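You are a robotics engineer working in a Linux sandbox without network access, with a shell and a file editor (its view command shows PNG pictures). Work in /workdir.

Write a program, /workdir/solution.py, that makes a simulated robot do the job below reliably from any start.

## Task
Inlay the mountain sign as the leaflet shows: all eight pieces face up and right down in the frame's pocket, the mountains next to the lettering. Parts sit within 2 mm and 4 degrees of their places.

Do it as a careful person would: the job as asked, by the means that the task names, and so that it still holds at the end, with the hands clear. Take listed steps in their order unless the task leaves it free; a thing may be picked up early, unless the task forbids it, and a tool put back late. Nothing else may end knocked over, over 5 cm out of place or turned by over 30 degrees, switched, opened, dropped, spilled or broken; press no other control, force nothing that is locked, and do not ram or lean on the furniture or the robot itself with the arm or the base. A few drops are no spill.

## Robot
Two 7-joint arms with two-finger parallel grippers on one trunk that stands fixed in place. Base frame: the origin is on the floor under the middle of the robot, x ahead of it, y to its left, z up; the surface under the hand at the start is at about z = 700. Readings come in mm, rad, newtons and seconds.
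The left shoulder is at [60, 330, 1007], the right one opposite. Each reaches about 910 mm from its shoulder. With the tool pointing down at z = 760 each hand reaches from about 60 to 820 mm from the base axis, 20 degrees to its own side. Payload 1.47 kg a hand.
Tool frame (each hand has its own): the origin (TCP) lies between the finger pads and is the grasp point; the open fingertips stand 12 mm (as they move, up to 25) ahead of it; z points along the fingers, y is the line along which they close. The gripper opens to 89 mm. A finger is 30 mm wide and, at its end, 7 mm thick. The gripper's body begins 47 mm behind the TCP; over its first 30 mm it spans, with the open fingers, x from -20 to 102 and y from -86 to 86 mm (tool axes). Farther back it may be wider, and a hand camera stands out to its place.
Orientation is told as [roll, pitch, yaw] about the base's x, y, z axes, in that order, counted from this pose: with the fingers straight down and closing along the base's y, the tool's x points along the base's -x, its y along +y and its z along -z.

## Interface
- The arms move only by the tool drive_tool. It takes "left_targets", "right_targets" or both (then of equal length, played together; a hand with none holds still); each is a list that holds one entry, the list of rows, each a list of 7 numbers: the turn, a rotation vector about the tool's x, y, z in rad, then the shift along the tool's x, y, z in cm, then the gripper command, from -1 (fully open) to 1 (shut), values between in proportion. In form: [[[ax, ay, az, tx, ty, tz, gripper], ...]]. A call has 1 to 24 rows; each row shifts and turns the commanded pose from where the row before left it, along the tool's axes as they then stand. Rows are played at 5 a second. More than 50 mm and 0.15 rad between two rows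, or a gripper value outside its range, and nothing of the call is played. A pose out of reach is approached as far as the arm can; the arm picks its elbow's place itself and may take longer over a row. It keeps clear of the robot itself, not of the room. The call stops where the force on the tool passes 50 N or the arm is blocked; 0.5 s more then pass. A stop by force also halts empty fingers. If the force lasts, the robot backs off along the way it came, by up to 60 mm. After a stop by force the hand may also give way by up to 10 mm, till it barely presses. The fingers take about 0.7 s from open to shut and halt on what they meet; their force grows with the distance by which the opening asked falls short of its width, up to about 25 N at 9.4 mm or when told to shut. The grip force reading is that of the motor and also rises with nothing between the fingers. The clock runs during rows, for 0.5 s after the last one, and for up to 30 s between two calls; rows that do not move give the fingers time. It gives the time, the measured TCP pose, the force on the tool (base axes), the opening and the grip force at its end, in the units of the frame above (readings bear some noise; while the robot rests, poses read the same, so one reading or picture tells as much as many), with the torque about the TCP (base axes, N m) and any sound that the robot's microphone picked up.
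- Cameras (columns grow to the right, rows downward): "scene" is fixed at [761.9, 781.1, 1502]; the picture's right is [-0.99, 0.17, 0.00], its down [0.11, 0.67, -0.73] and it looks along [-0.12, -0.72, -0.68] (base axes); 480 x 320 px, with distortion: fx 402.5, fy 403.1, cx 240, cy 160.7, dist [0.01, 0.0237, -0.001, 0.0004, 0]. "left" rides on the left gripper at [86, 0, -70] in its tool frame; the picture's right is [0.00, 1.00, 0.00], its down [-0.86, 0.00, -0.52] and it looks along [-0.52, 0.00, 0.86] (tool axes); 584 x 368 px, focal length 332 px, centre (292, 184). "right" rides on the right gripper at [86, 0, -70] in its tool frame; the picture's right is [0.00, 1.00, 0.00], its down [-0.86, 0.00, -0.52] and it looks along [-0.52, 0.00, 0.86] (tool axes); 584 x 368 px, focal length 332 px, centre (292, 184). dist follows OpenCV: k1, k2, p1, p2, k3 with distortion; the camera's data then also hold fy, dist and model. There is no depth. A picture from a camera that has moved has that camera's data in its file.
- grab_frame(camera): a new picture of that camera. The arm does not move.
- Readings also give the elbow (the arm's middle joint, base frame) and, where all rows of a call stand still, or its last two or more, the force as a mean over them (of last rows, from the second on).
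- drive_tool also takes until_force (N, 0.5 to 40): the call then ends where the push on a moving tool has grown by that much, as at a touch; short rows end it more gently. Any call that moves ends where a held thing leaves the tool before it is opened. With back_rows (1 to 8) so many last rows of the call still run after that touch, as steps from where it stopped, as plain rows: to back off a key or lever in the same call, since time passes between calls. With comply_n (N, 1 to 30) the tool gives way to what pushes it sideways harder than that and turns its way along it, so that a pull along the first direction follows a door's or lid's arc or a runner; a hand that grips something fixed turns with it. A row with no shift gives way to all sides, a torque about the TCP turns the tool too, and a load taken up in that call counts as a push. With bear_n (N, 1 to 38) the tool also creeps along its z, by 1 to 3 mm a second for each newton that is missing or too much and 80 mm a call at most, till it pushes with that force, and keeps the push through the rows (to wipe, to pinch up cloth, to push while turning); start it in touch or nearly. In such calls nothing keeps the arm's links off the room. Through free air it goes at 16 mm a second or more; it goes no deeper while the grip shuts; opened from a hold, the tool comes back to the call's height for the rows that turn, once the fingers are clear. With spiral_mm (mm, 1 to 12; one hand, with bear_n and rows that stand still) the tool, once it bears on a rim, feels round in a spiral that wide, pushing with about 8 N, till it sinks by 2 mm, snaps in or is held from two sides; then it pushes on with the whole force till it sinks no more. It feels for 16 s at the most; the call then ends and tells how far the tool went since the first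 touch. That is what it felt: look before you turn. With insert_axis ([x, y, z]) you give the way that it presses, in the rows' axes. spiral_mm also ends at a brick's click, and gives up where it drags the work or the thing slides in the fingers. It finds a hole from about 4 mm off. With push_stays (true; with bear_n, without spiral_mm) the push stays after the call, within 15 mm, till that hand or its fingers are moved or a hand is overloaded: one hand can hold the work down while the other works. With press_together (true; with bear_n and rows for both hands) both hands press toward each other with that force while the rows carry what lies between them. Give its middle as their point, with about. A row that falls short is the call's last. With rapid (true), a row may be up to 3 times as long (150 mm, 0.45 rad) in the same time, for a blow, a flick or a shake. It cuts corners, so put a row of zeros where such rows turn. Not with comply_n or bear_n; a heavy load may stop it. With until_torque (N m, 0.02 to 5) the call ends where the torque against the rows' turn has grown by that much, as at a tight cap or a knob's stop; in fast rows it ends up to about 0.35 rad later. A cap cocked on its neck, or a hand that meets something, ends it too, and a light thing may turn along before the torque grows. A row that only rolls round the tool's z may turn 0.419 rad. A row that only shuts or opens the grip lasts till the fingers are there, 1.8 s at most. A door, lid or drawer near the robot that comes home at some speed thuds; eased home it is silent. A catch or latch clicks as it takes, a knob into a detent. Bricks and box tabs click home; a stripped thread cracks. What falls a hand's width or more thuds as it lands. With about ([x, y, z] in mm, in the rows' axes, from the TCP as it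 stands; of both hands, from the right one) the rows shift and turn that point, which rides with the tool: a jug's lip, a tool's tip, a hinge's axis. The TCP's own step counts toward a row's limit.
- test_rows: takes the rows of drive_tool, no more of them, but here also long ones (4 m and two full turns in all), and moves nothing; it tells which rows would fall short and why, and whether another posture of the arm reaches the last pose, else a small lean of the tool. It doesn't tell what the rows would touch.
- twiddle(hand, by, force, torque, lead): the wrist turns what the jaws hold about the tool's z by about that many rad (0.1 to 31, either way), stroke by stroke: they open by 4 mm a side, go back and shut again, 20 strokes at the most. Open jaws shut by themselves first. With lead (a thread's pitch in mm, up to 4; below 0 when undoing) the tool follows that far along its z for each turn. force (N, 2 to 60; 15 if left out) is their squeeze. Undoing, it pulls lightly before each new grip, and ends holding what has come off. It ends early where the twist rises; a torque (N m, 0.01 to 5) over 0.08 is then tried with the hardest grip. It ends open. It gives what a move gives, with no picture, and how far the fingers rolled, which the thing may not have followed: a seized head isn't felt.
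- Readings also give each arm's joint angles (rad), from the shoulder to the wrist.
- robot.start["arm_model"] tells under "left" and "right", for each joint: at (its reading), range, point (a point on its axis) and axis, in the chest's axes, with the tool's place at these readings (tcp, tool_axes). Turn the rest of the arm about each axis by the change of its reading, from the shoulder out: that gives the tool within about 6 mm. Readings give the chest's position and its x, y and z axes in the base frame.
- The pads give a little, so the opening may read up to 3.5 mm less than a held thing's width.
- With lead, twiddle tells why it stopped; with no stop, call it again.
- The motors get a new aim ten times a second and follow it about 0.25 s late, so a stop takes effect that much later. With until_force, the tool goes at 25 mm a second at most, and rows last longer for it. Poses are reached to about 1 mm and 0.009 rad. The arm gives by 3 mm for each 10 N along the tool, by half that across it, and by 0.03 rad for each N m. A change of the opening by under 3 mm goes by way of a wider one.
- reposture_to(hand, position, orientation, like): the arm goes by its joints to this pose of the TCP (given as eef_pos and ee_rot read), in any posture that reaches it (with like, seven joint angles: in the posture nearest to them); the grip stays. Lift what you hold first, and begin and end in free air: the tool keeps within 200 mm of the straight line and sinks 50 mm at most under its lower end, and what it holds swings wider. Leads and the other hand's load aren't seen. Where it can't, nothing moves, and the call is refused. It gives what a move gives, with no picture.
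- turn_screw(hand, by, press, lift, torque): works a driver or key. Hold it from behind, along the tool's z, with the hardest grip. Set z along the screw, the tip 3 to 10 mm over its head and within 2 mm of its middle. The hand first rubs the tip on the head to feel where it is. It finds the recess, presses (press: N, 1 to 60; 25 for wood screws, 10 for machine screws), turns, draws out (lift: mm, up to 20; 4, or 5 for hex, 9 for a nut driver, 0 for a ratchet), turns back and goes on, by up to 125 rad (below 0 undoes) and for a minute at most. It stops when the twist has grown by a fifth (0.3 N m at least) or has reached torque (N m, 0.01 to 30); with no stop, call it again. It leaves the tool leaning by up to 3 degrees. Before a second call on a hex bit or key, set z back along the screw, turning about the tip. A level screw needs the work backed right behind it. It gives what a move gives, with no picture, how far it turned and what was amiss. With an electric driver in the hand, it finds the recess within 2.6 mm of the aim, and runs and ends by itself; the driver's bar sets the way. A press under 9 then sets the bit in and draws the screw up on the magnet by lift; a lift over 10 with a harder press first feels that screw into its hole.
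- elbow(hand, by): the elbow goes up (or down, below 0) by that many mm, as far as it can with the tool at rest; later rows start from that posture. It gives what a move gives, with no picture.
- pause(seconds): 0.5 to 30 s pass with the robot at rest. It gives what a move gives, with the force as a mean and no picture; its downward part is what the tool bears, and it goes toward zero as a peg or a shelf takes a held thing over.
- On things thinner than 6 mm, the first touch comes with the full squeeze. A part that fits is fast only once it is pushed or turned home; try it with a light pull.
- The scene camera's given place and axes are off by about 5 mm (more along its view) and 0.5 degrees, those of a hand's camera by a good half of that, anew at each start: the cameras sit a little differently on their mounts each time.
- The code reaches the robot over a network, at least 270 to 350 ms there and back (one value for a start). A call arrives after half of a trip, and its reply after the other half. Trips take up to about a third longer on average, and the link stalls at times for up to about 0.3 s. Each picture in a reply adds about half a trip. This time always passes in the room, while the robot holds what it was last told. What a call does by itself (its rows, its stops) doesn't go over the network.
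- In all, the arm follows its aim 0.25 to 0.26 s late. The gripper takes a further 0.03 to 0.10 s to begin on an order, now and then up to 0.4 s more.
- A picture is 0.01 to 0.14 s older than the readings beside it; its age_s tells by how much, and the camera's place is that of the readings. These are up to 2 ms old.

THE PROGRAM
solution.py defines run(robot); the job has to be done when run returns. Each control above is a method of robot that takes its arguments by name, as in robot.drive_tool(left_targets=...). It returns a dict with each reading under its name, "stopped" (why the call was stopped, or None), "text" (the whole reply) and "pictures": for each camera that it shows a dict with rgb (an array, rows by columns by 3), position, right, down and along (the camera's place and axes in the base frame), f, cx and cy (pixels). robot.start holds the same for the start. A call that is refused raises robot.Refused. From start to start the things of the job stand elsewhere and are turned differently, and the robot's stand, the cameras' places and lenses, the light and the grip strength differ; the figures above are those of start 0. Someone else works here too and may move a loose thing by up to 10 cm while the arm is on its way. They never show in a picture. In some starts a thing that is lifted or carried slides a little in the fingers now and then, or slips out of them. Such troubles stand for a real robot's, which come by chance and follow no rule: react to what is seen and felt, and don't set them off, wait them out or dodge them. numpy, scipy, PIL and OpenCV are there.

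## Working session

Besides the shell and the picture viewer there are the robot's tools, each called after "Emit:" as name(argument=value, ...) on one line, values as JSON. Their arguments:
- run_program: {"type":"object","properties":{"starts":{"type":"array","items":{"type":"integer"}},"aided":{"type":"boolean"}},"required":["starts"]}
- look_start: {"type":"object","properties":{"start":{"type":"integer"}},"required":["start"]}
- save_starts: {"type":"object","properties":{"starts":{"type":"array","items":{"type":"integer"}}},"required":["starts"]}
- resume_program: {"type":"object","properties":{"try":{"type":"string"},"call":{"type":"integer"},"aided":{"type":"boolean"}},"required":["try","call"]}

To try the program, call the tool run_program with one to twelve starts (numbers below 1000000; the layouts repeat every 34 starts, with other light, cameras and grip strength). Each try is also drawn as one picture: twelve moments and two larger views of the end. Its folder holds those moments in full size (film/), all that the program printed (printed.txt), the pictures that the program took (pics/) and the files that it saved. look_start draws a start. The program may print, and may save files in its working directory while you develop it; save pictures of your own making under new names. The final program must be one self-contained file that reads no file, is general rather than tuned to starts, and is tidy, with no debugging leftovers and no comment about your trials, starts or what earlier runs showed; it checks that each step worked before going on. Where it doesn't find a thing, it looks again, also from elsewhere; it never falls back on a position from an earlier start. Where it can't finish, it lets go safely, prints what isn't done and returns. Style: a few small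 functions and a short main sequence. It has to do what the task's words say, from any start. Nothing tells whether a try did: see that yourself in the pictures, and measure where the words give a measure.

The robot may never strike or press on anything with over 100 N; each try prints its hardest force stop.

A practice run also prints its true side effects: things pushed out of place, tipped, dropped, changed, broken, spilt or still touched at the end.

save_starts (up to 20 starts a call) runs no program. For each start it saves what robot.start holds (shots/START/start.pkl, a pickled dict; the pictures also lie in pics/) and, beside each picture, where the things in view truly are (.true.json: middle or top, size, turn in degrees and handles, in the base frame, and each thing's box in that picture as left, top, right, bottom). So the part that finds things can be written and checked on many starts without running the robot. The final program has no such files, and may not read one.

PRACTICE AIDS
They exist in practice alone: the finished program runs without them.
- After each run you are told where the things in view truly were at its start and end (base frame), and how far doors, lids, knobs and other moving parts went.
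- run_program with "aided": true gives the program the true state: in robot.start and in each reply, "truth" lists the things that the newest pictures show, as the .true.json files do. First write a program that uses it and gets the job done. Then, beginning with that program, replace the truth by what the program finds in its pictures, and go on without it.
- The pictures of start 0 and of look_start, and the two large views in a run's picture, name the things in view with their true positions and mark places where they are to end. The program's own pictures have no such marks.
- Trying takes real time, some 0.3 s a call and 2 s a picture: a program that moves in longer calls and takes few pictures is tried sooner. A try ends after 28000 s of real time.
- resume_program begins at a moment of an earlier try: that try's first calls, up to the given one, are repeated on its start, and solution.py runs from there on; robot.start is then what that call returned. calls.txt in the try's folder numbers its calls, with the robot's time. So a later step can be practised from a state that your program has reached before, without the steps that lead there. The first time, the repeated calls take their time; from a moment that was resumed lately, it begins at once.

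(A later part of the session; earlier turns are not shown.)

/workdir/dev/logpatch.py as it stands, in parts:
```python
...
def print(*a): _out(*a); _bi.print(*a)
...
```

```bash
cd /workdir && cmp solution.py runs/051_start92/solution.py && echo same && cat dev/measure.py && python3 dev/measure.py <<'E'
92 639 287 710 -81 624 346 725 -81 655 351 722 -81 630 306 725 -81 668 313 722 -81 632 266 725 -81 675 272 722 -81 639 227 725 -81 673 232 722 -81
93 628 -69 710 -134 665 -21 725 -134 688 -43 722 -134 638 -50 725 -134 666 -77 722 -134 607 -76 725 -134 638 -106 722 -134 580 -104 725 -134 604 -129 722 -134
94 559 -90 710 -151 608 -55 725 -151 624 -82 722 -151 574 -74 725 -151 592 -108 722 -151 537 -90 725 -151 558 -127 722 -151 502 -109 725 -151 519 -139 722 -151
95 646 -225 710 -118 668 -168 725 -118 697 -183 722 -118 650 -204 725 -118 684 -222 722 -118 627 -237 725 -118 665 -258 722 -118 609 -272 725 -118 640 -289 722 -118
96 609 -223 710 -133 645 -174 725 -132 668 -195 722 -133 618 -203 725 -132 646 -229 722 -133 588 -230 725 -132 619 -258 722 -133 561 -259 725 -132 586 -282 722 -133
98 637 -83 710 -136 676 -36 725 -136 698 -58 722 -136 647 -64 725 -136 674 -91 722 -136 616 -89 725 -136 646 -119 722 -136 588 -117 725 -136 612 -141 722 -136
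99 684 -126 710 -133 720 -77 725 -132 744 -99 722 -133 693 -106 725 -132 721 -132 722 -133 663 -133 725 -132 694 -162 722 -133 636 -162 725 -132 661 -185 722 -133
100 674 -157 710 -134 712 -109 725 -134 735 -131 722 -134 684 -138 725 -134 712 -164 722 -134 653 -164 725 -134 684 -193 722 -134 626 -192 725 -134 651 -216 722 -134
101 655 -100 710 -134 693 -53 725 -134 715 -75 722 -134 665 -81 725 -134 692 -108 722 -134 634 -107 725 -134 664 -136 722 -134 606 -136 725 -134 631 -161 722 -135
131 662 -86 710 -146 708 -47 725 -146 726 -74 722 -146 675 -70 725 -146 697 -101 722 -146 640 -88 725 -146 664 -124 722 -146 607 -111 725 -146 625 -139 722 -146
E
for s in 92 93 94 95 96 98 99 100 101 131; do echo "$s: $(cat runs/051_start$s/printed.txt | tr '\n' ' ')"; done; ls runs/051_start99 runs/051_start99/film
```

```text
same
"""stdin: one line a try: start, then x y z yaw of frame, M1, S1, M2, S2, M3, S3, M4, S4."""
import sys, numpy as np
R=(32,74,46,66,30)
want=[]
for k in range(4):
    x=-60+40*k; hi,lo=max(R[k:k+2]),min(R[k:k+2])
    want+=[(x,-43+hi/2,725),(x,-43+(lo+105)/2,722)]
for line in sys.stdin:
    v=[float(t) for t in line.split()]
    if not v: continue
    a=np.array(v[1:]).reshape(9,4); f=a[0]; P=a[1:]; W=np.array(want)
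    # the frame's turn is given in whole degrees: take the best within that rounding
    best=None
    for d in np.linspace(-.5,.5,11):
        t=np.radians(f[3]+d); c,s=np.cos(t),np.sin(t)
        e=np.linalg.norm((P[:,:2]-f[:2])@np.array([[c,-s],[s,c]])-W[:,:2],axis=1)
        if best is None or (e**2).sum()<(best**2).sum(): best=e
    print(int(v[0]),'worst xy %.1f'%best.max(),'worst z %.0f'%abs(P[:,2]-W[:,2]).max(),'worst turn %.0f'%abs(P[:,3]-f[3]).max(),np.round(best,1))
92 worst xy 1.1 worst z 0 worst turn 0 [0.9 0.8 0.2 1.1 0.5 0.9 0.9 0.4]
93 worst xy 1.6 worst z 0 worst turn 0 [0.6 0.4 0.6 0.7 0.5 0.4 1.6 0.3]
94 worst xy 1.7 worst z 0 worst turn 0 [0.7 1.  1.1 0.7 1.1 1.3 1.6 1.7]
95 worst xy 1.4 worst z 0 worst turn 0 [1.3 0.9 0.5 0.5 1.3 0.4 1.4 0.6]
96 worst xy 1.9 worst z 0 worst turn 1 [0.7 1.  1.2 1.3 1.  1.8 1.5 1.9]
98 worst xy 1.7 worst z 0 worst turn 0 [0.8 1.2 0.7 1.2 0.9 1.3 1.2 1.7]
99 worst xy 1.7 worst z 0 worst turn 1 [1.  0.6 1.3 1.5 0.9 0.8 1.2 1.7]
100 worst xy 1.6 worst z 0 worst turn 0 [1.  1.1 0.6 1.3 0.5 1.  1.6 1.5]
101 worst xy 1.1 worst z 0 worst turn 1 [0.5 0.3 0.6 0.4 0.4 1.1 0.  0.9]
131 worst xy 1.2 worst z 0 worst turn 0 [0.7 0.3 0.3 0.9 0.9 0.5 0.4 1.2]
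92: 
93: 
94: Looking again: the brown mountain piece 1 has to be found first. 
95: Looking again: the brown mountain piece 3 is not where it was. 
96: Looking again: the blue sky piece 2 is not where it was. 
98: Looking again: the brown mountain piece 1 slipped out of the fingers. 
99: Looking again: the frame does not feel as high as it looks. 
100: Looking again: the blue sky piece 2 is not where it was. 
101: Looking again: the red mountain piece 2 is not where it was. 
131: Looking again: the fingers missed the brown mountain piece 1. 
runs/051_start99:
calls.txt
film
film.png
pics
printed.txt
solution.py

runs/051_start99/film:
00_0s.png
01_36s.png
02_60s.png
03_105s.png
04_136s.png
05_197s.png
06_256s.png
07_379s.png
08_473s.png
09_655s.png
10_770s.png
11_859s.png
```

View /workdir/runs/051_start99/film.png

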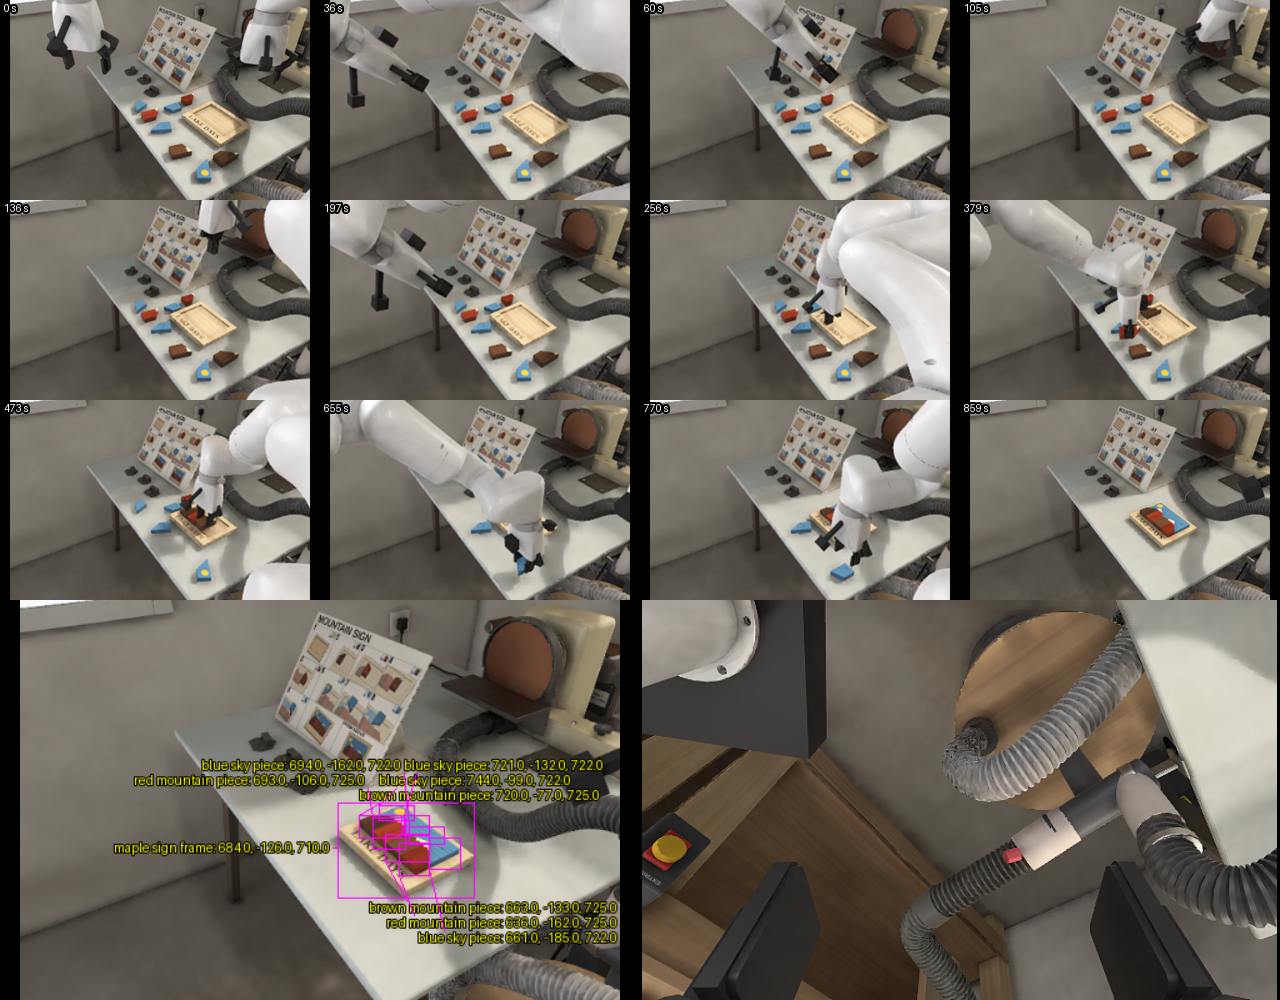

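```bash
cd /workdir && python3 - <<'E'
import glob,re,numpy as np
for f in sorted(glob.glob('runs/*/log.txt')):
    d=[]
    for l in open(f):
        if ' DRAW ' in l:
            m=re.findall(r'<(-?[\d.]+) (-?[\d.]+) ',l)
            if len(m)>=2: d.append(round(float(np.hypot(float(m[0][0])-float(m[1][0]),float(m[0][1])-float(m[1][1])))))
    if d: print(f.split('/')[1],d,end='; ')
E
echo; sed -n 70,165p runs/051_start99/calls.txt | cut -c1-110
python3 - <<'E'
import cv2,numpy as np
ims=[cv2.imread(f'/workdir/runs/051_start99/film/{n}.png') for n in ('00_0s','03_105s','04_136s','05_197s','06_256s','11_859s')]
cv2.imwrite('/workdir/dev/a.png',np.vstack([np.hstack(ims[:3]),np.hstack(ims[3:])]))
E
```

```text
043_start119 [637]; 047_start29 [30]; 047_start61 [30, 20, 20]; 047_start63 [30]; 048_start148 [30, 30, 110, 50]; 048_start29 [30, 60]; 048_start63 [30]; 048_start97 [30]; 
70 87.7 s test_rows
71 89.9 s drive_tool
72 90.2 s grab_frame
73 104.9 s test_rows
74 109.7 s drive_tool
75 110.0 s grab_frame
76 110.6 s test_rows
77 114.6 s drive_tool
78 114.9 s grab_frame
79 115.4 s test_rows
80 117.7 s drive_tool
81 118.0 s grab_frame
82 121.1 s drive_tool
83 125.7 s drive_tool
84 127.9 s drive_tool
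85 130.7 s drive_tool
86 131.0 s grab_frame
87 131.6 s grab_frame
88 135.9 s drive_tool
89 139.8 s drive_tool
90 140.1 s test_rows
91 143.0 s drive_tool
92 143.3 s grab_frame
93 146.6 s drive_tool
94 146.9 s grab_frame
95 148.3 s test_rows
96 151.9 s drive_tool
97 152.2 s grab_frame
98 152.7 s test_rows
99 154.7 s drive_tool
100 155.1 s grab_frame
101 155.6 s test_rows
102 157.8 s drive_tool
103 158.1 s grab_frame
104 158.6 s test_rows
105 162.2 s drive_tool
106 162.6 s grab_frame
107 163.1 s test_rows
108 165.1 s drive_tool
109 165.5 s grab_frame
110 166.1 s test_rows
111 168.3 s drive_tool
112 168.6 s grab_frame
113 169.2 s test_rows
114 172.2 s drive_tool
115 172.5 s grab_frame
116 173.0 s test_rows
117 175.1 s drive_tool
118 175.4 s grab_frame
119 176.0 s test_rows
120 178.2 s drive_tool
121 178.5 s grab_frame
122 179.1 s test_rows
123 183.3 s drive_tool
124 183.7 s grab_frame
125 184.2 s test_rows
126 186.2 s drive_tool
127 186.5 s grab_frame
128 187.1 s test_rows
129 189.3 s drive_tool
130 189.6 s grab_frame
131 190.2 s test_rows
132 196.5 s drive_tool
133 198.7 s drive_tool
134 199.0 s grab_frame
135 199.6 s test_rows
136 201.6 s drive_tool
137 201.9 s grab_frame
138 202.5 s test_rows
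139 204.7 s drive_tool
140 205.0 s grab_frame
141 205.6 s test_rows
142 208.0 s drive_tool
143 208.3 s grab_frame
144 208.9 s test_rows
145 210.9 s drive_tool
146 211.2 s grab_frame
147 211.8 s test_rows
148 214.0 s drive_tool
149 214.3 s grab_frame
150 214.8 s test_rows
151 218.2 s drive_tool
152 218.5 s grab_frame
153 219.0 s test_rows
154 221.1 s drive_tool
155 221.4 s grab_frame
156 222.0 s test_rows
157 224.2 s drive_tool
158 224.6 s grab_frame
159 240.9 s test_rows
160 244.9 s drive_tool
161 245.3 s grab_frame
162 245.8 s test_rows
163 249.5 s drive_tool
164 249.8 s grab_frame
165 250.4 s test_rows
```

View /workdir/dev/a.png

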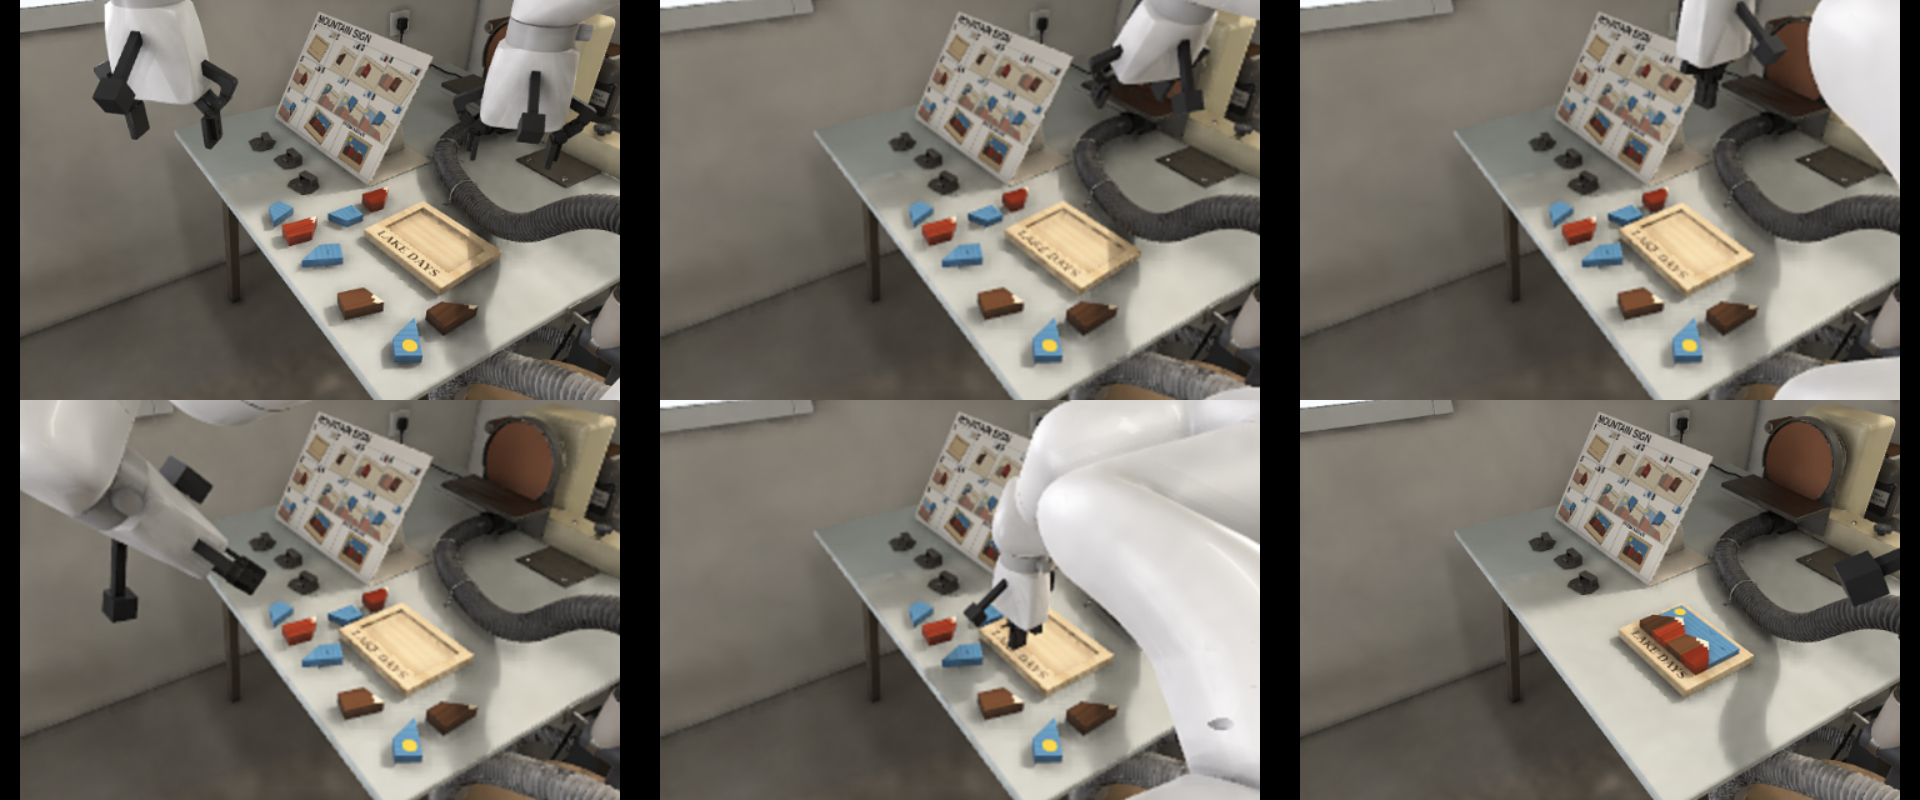

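```bash
cd /workdir && python3 - <<'E'
import cv2,glob,numpy as np
ims=[]
for s in (92,93,94,95,96,98,99,100,101,131):
    im=cv2.imread(sorted(glob.glob(f'runs/051_start{s}/film/*.png'))[-1])
    cv2.putText(im,str(s),(25,30),0,1,(0,255,255),2); ims.append(im)
ims+=[np.zeros_like(ims[0])]*2
cv2.imwrite('dev/a.png',np.vstack([np.hstack(ims[k:k+3]) for k in range(0,12,3)]))
E
cmp solution.py runs/051_start131/solution.py && echo "solution.py is the file that was tried"; grep -n -E "DRAW" runs/048_start148/log.txt | cut -c1-130; grep -E "\] frame " runs/048_start148/log.txt | sed -n '1p;$p' | cut -c1-140
```

```text
solution.py is the file that was tried
63:[136 236s] DRAW <660.3 -164.9 699.5 yaw -129.0 tilt -0.0,-0.0> <630.3 -164.9 699.5 yaw -129.0 tilt -0.0,-0.0> right 0.00 54.70 
72:[154 285s] DRAW <650.1 -174.8 699.5 yaw -128.9 tilt -0.0,-0.0> <628.8 -153.6 699.5 yaw -128.9 tilt -0.0,-0.0> right 0.40 35.70 
104:[201 388s] DRAW <656.7 -68.7 699.5 yaw -129.7 tilt -0.0,-0.0> <656.7 -178.7 699.5 yaw -129.7 tilt -0.0,-0.0> right 0.40 54.70 
124:[234 452s] DRAW <657.2 -120.9 699.5 yaw -129.8 tilt -0.0,-0.0> <657.2 -70.9 699.5 yaw -129.8 tilt -0.0,-0.0> right 0.00 35.70 
[2 0s] frame [0.76 0.00 0.00 0.68 0.00 0.00 0.00] <625.7 -154.5 700.0 yaw -129.0 tilt -0.0,-0.0>
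[544 1038s] frame [0.70 0.00] <658.7 -117.4 699.8 yaw -129.7 tilt -0.0,-0.0>
```

View /workdir/dev/a.png

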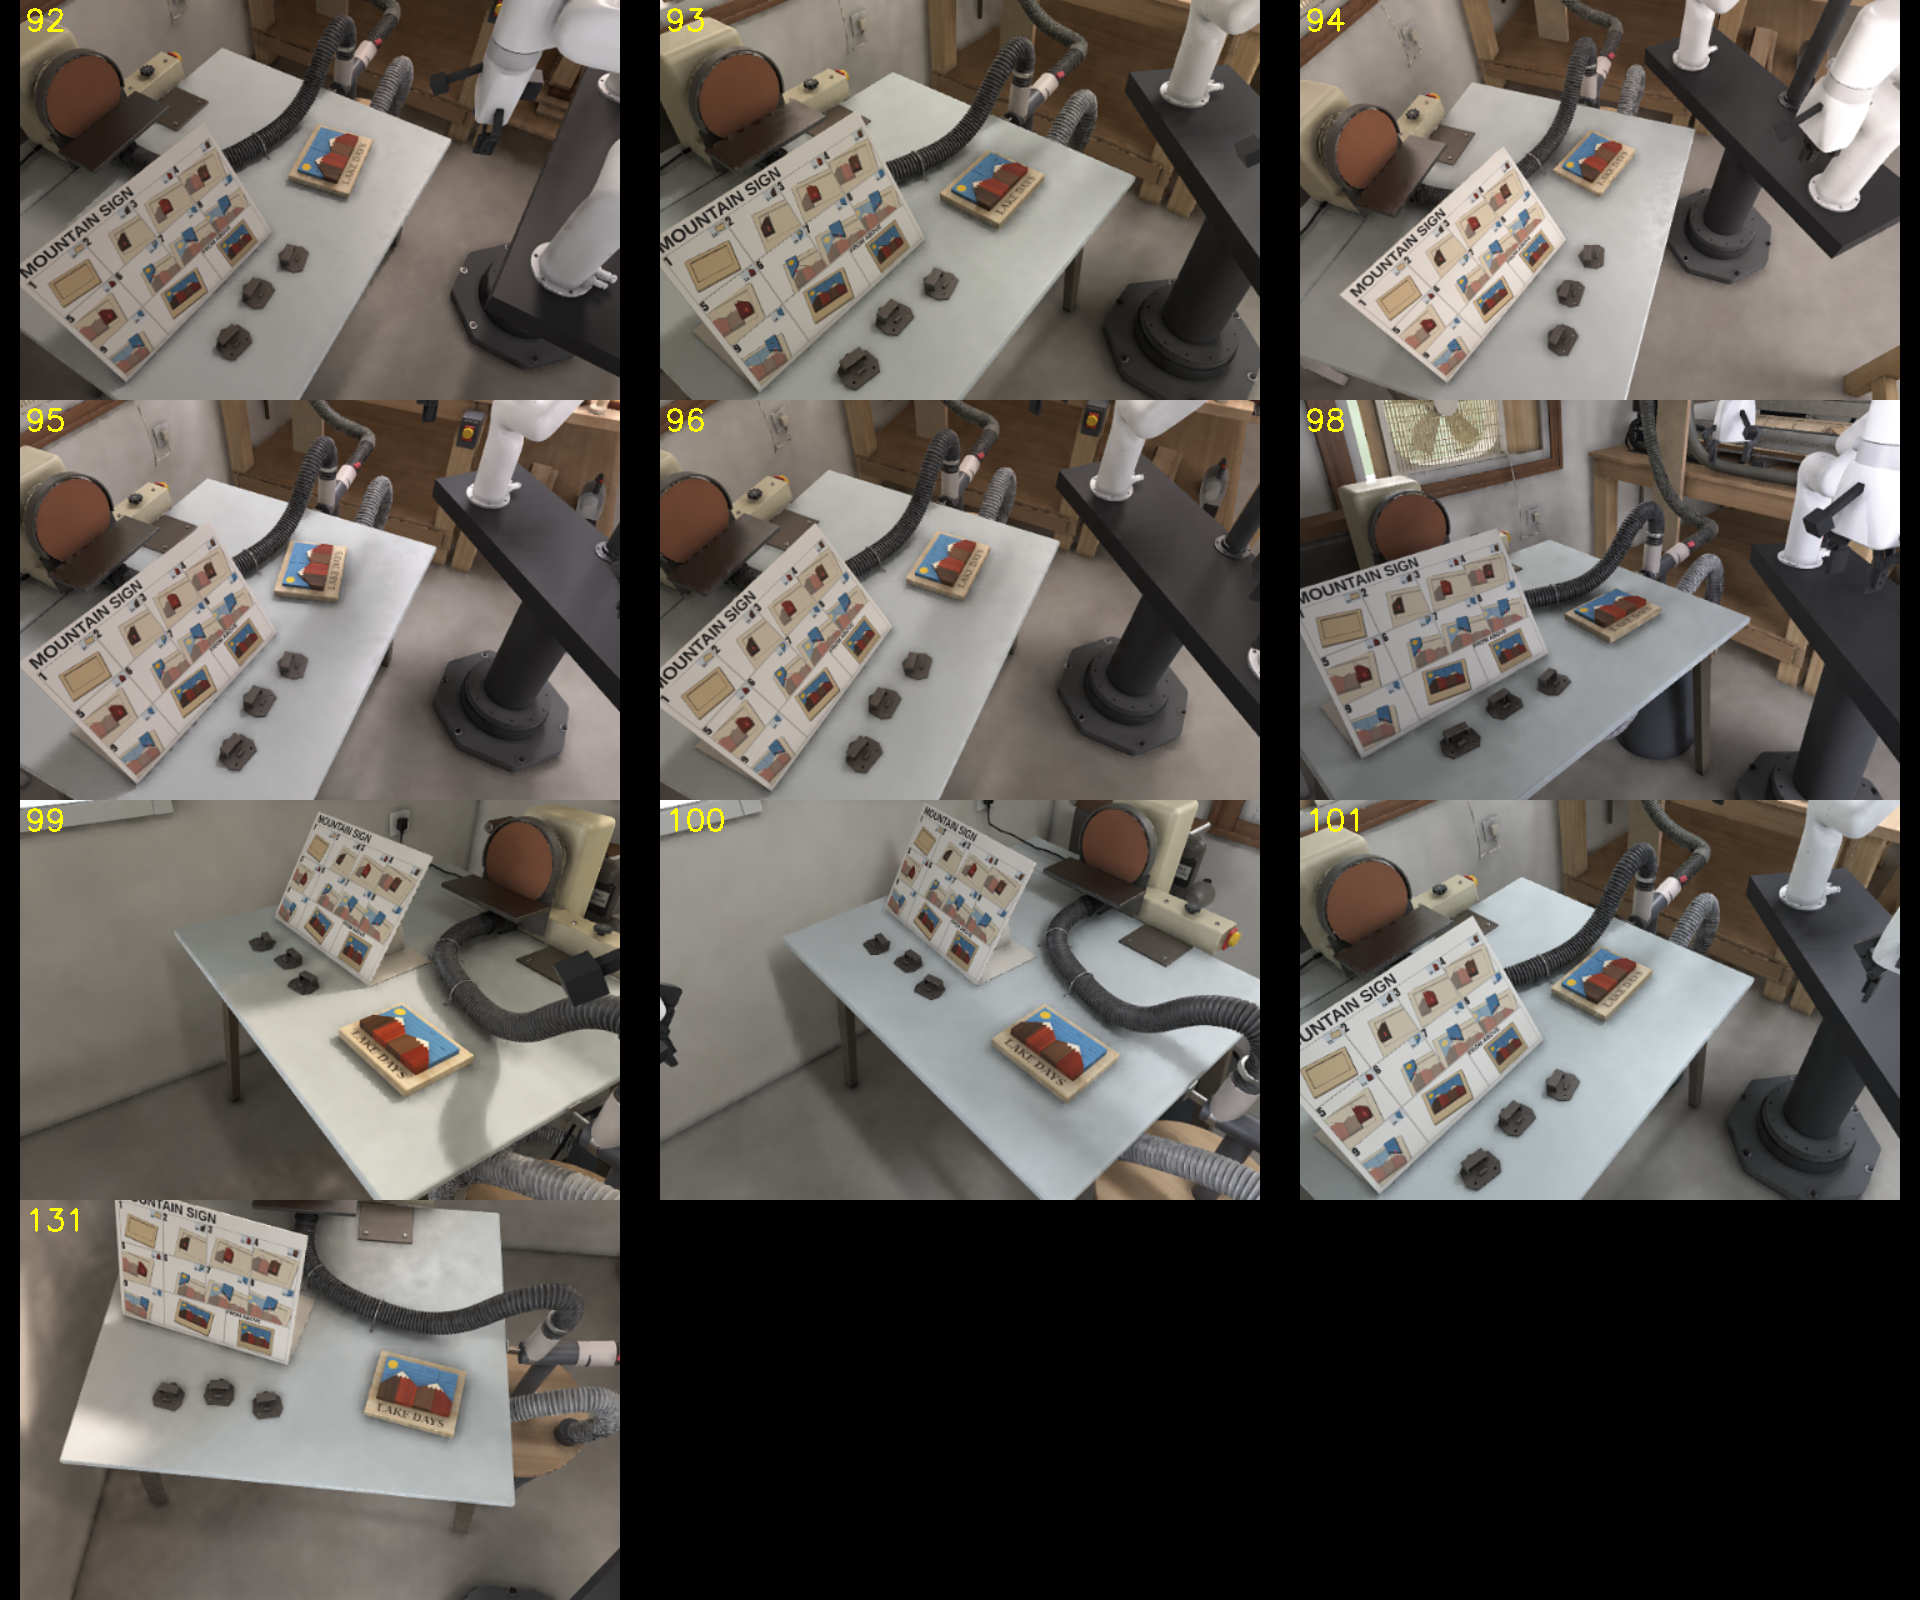

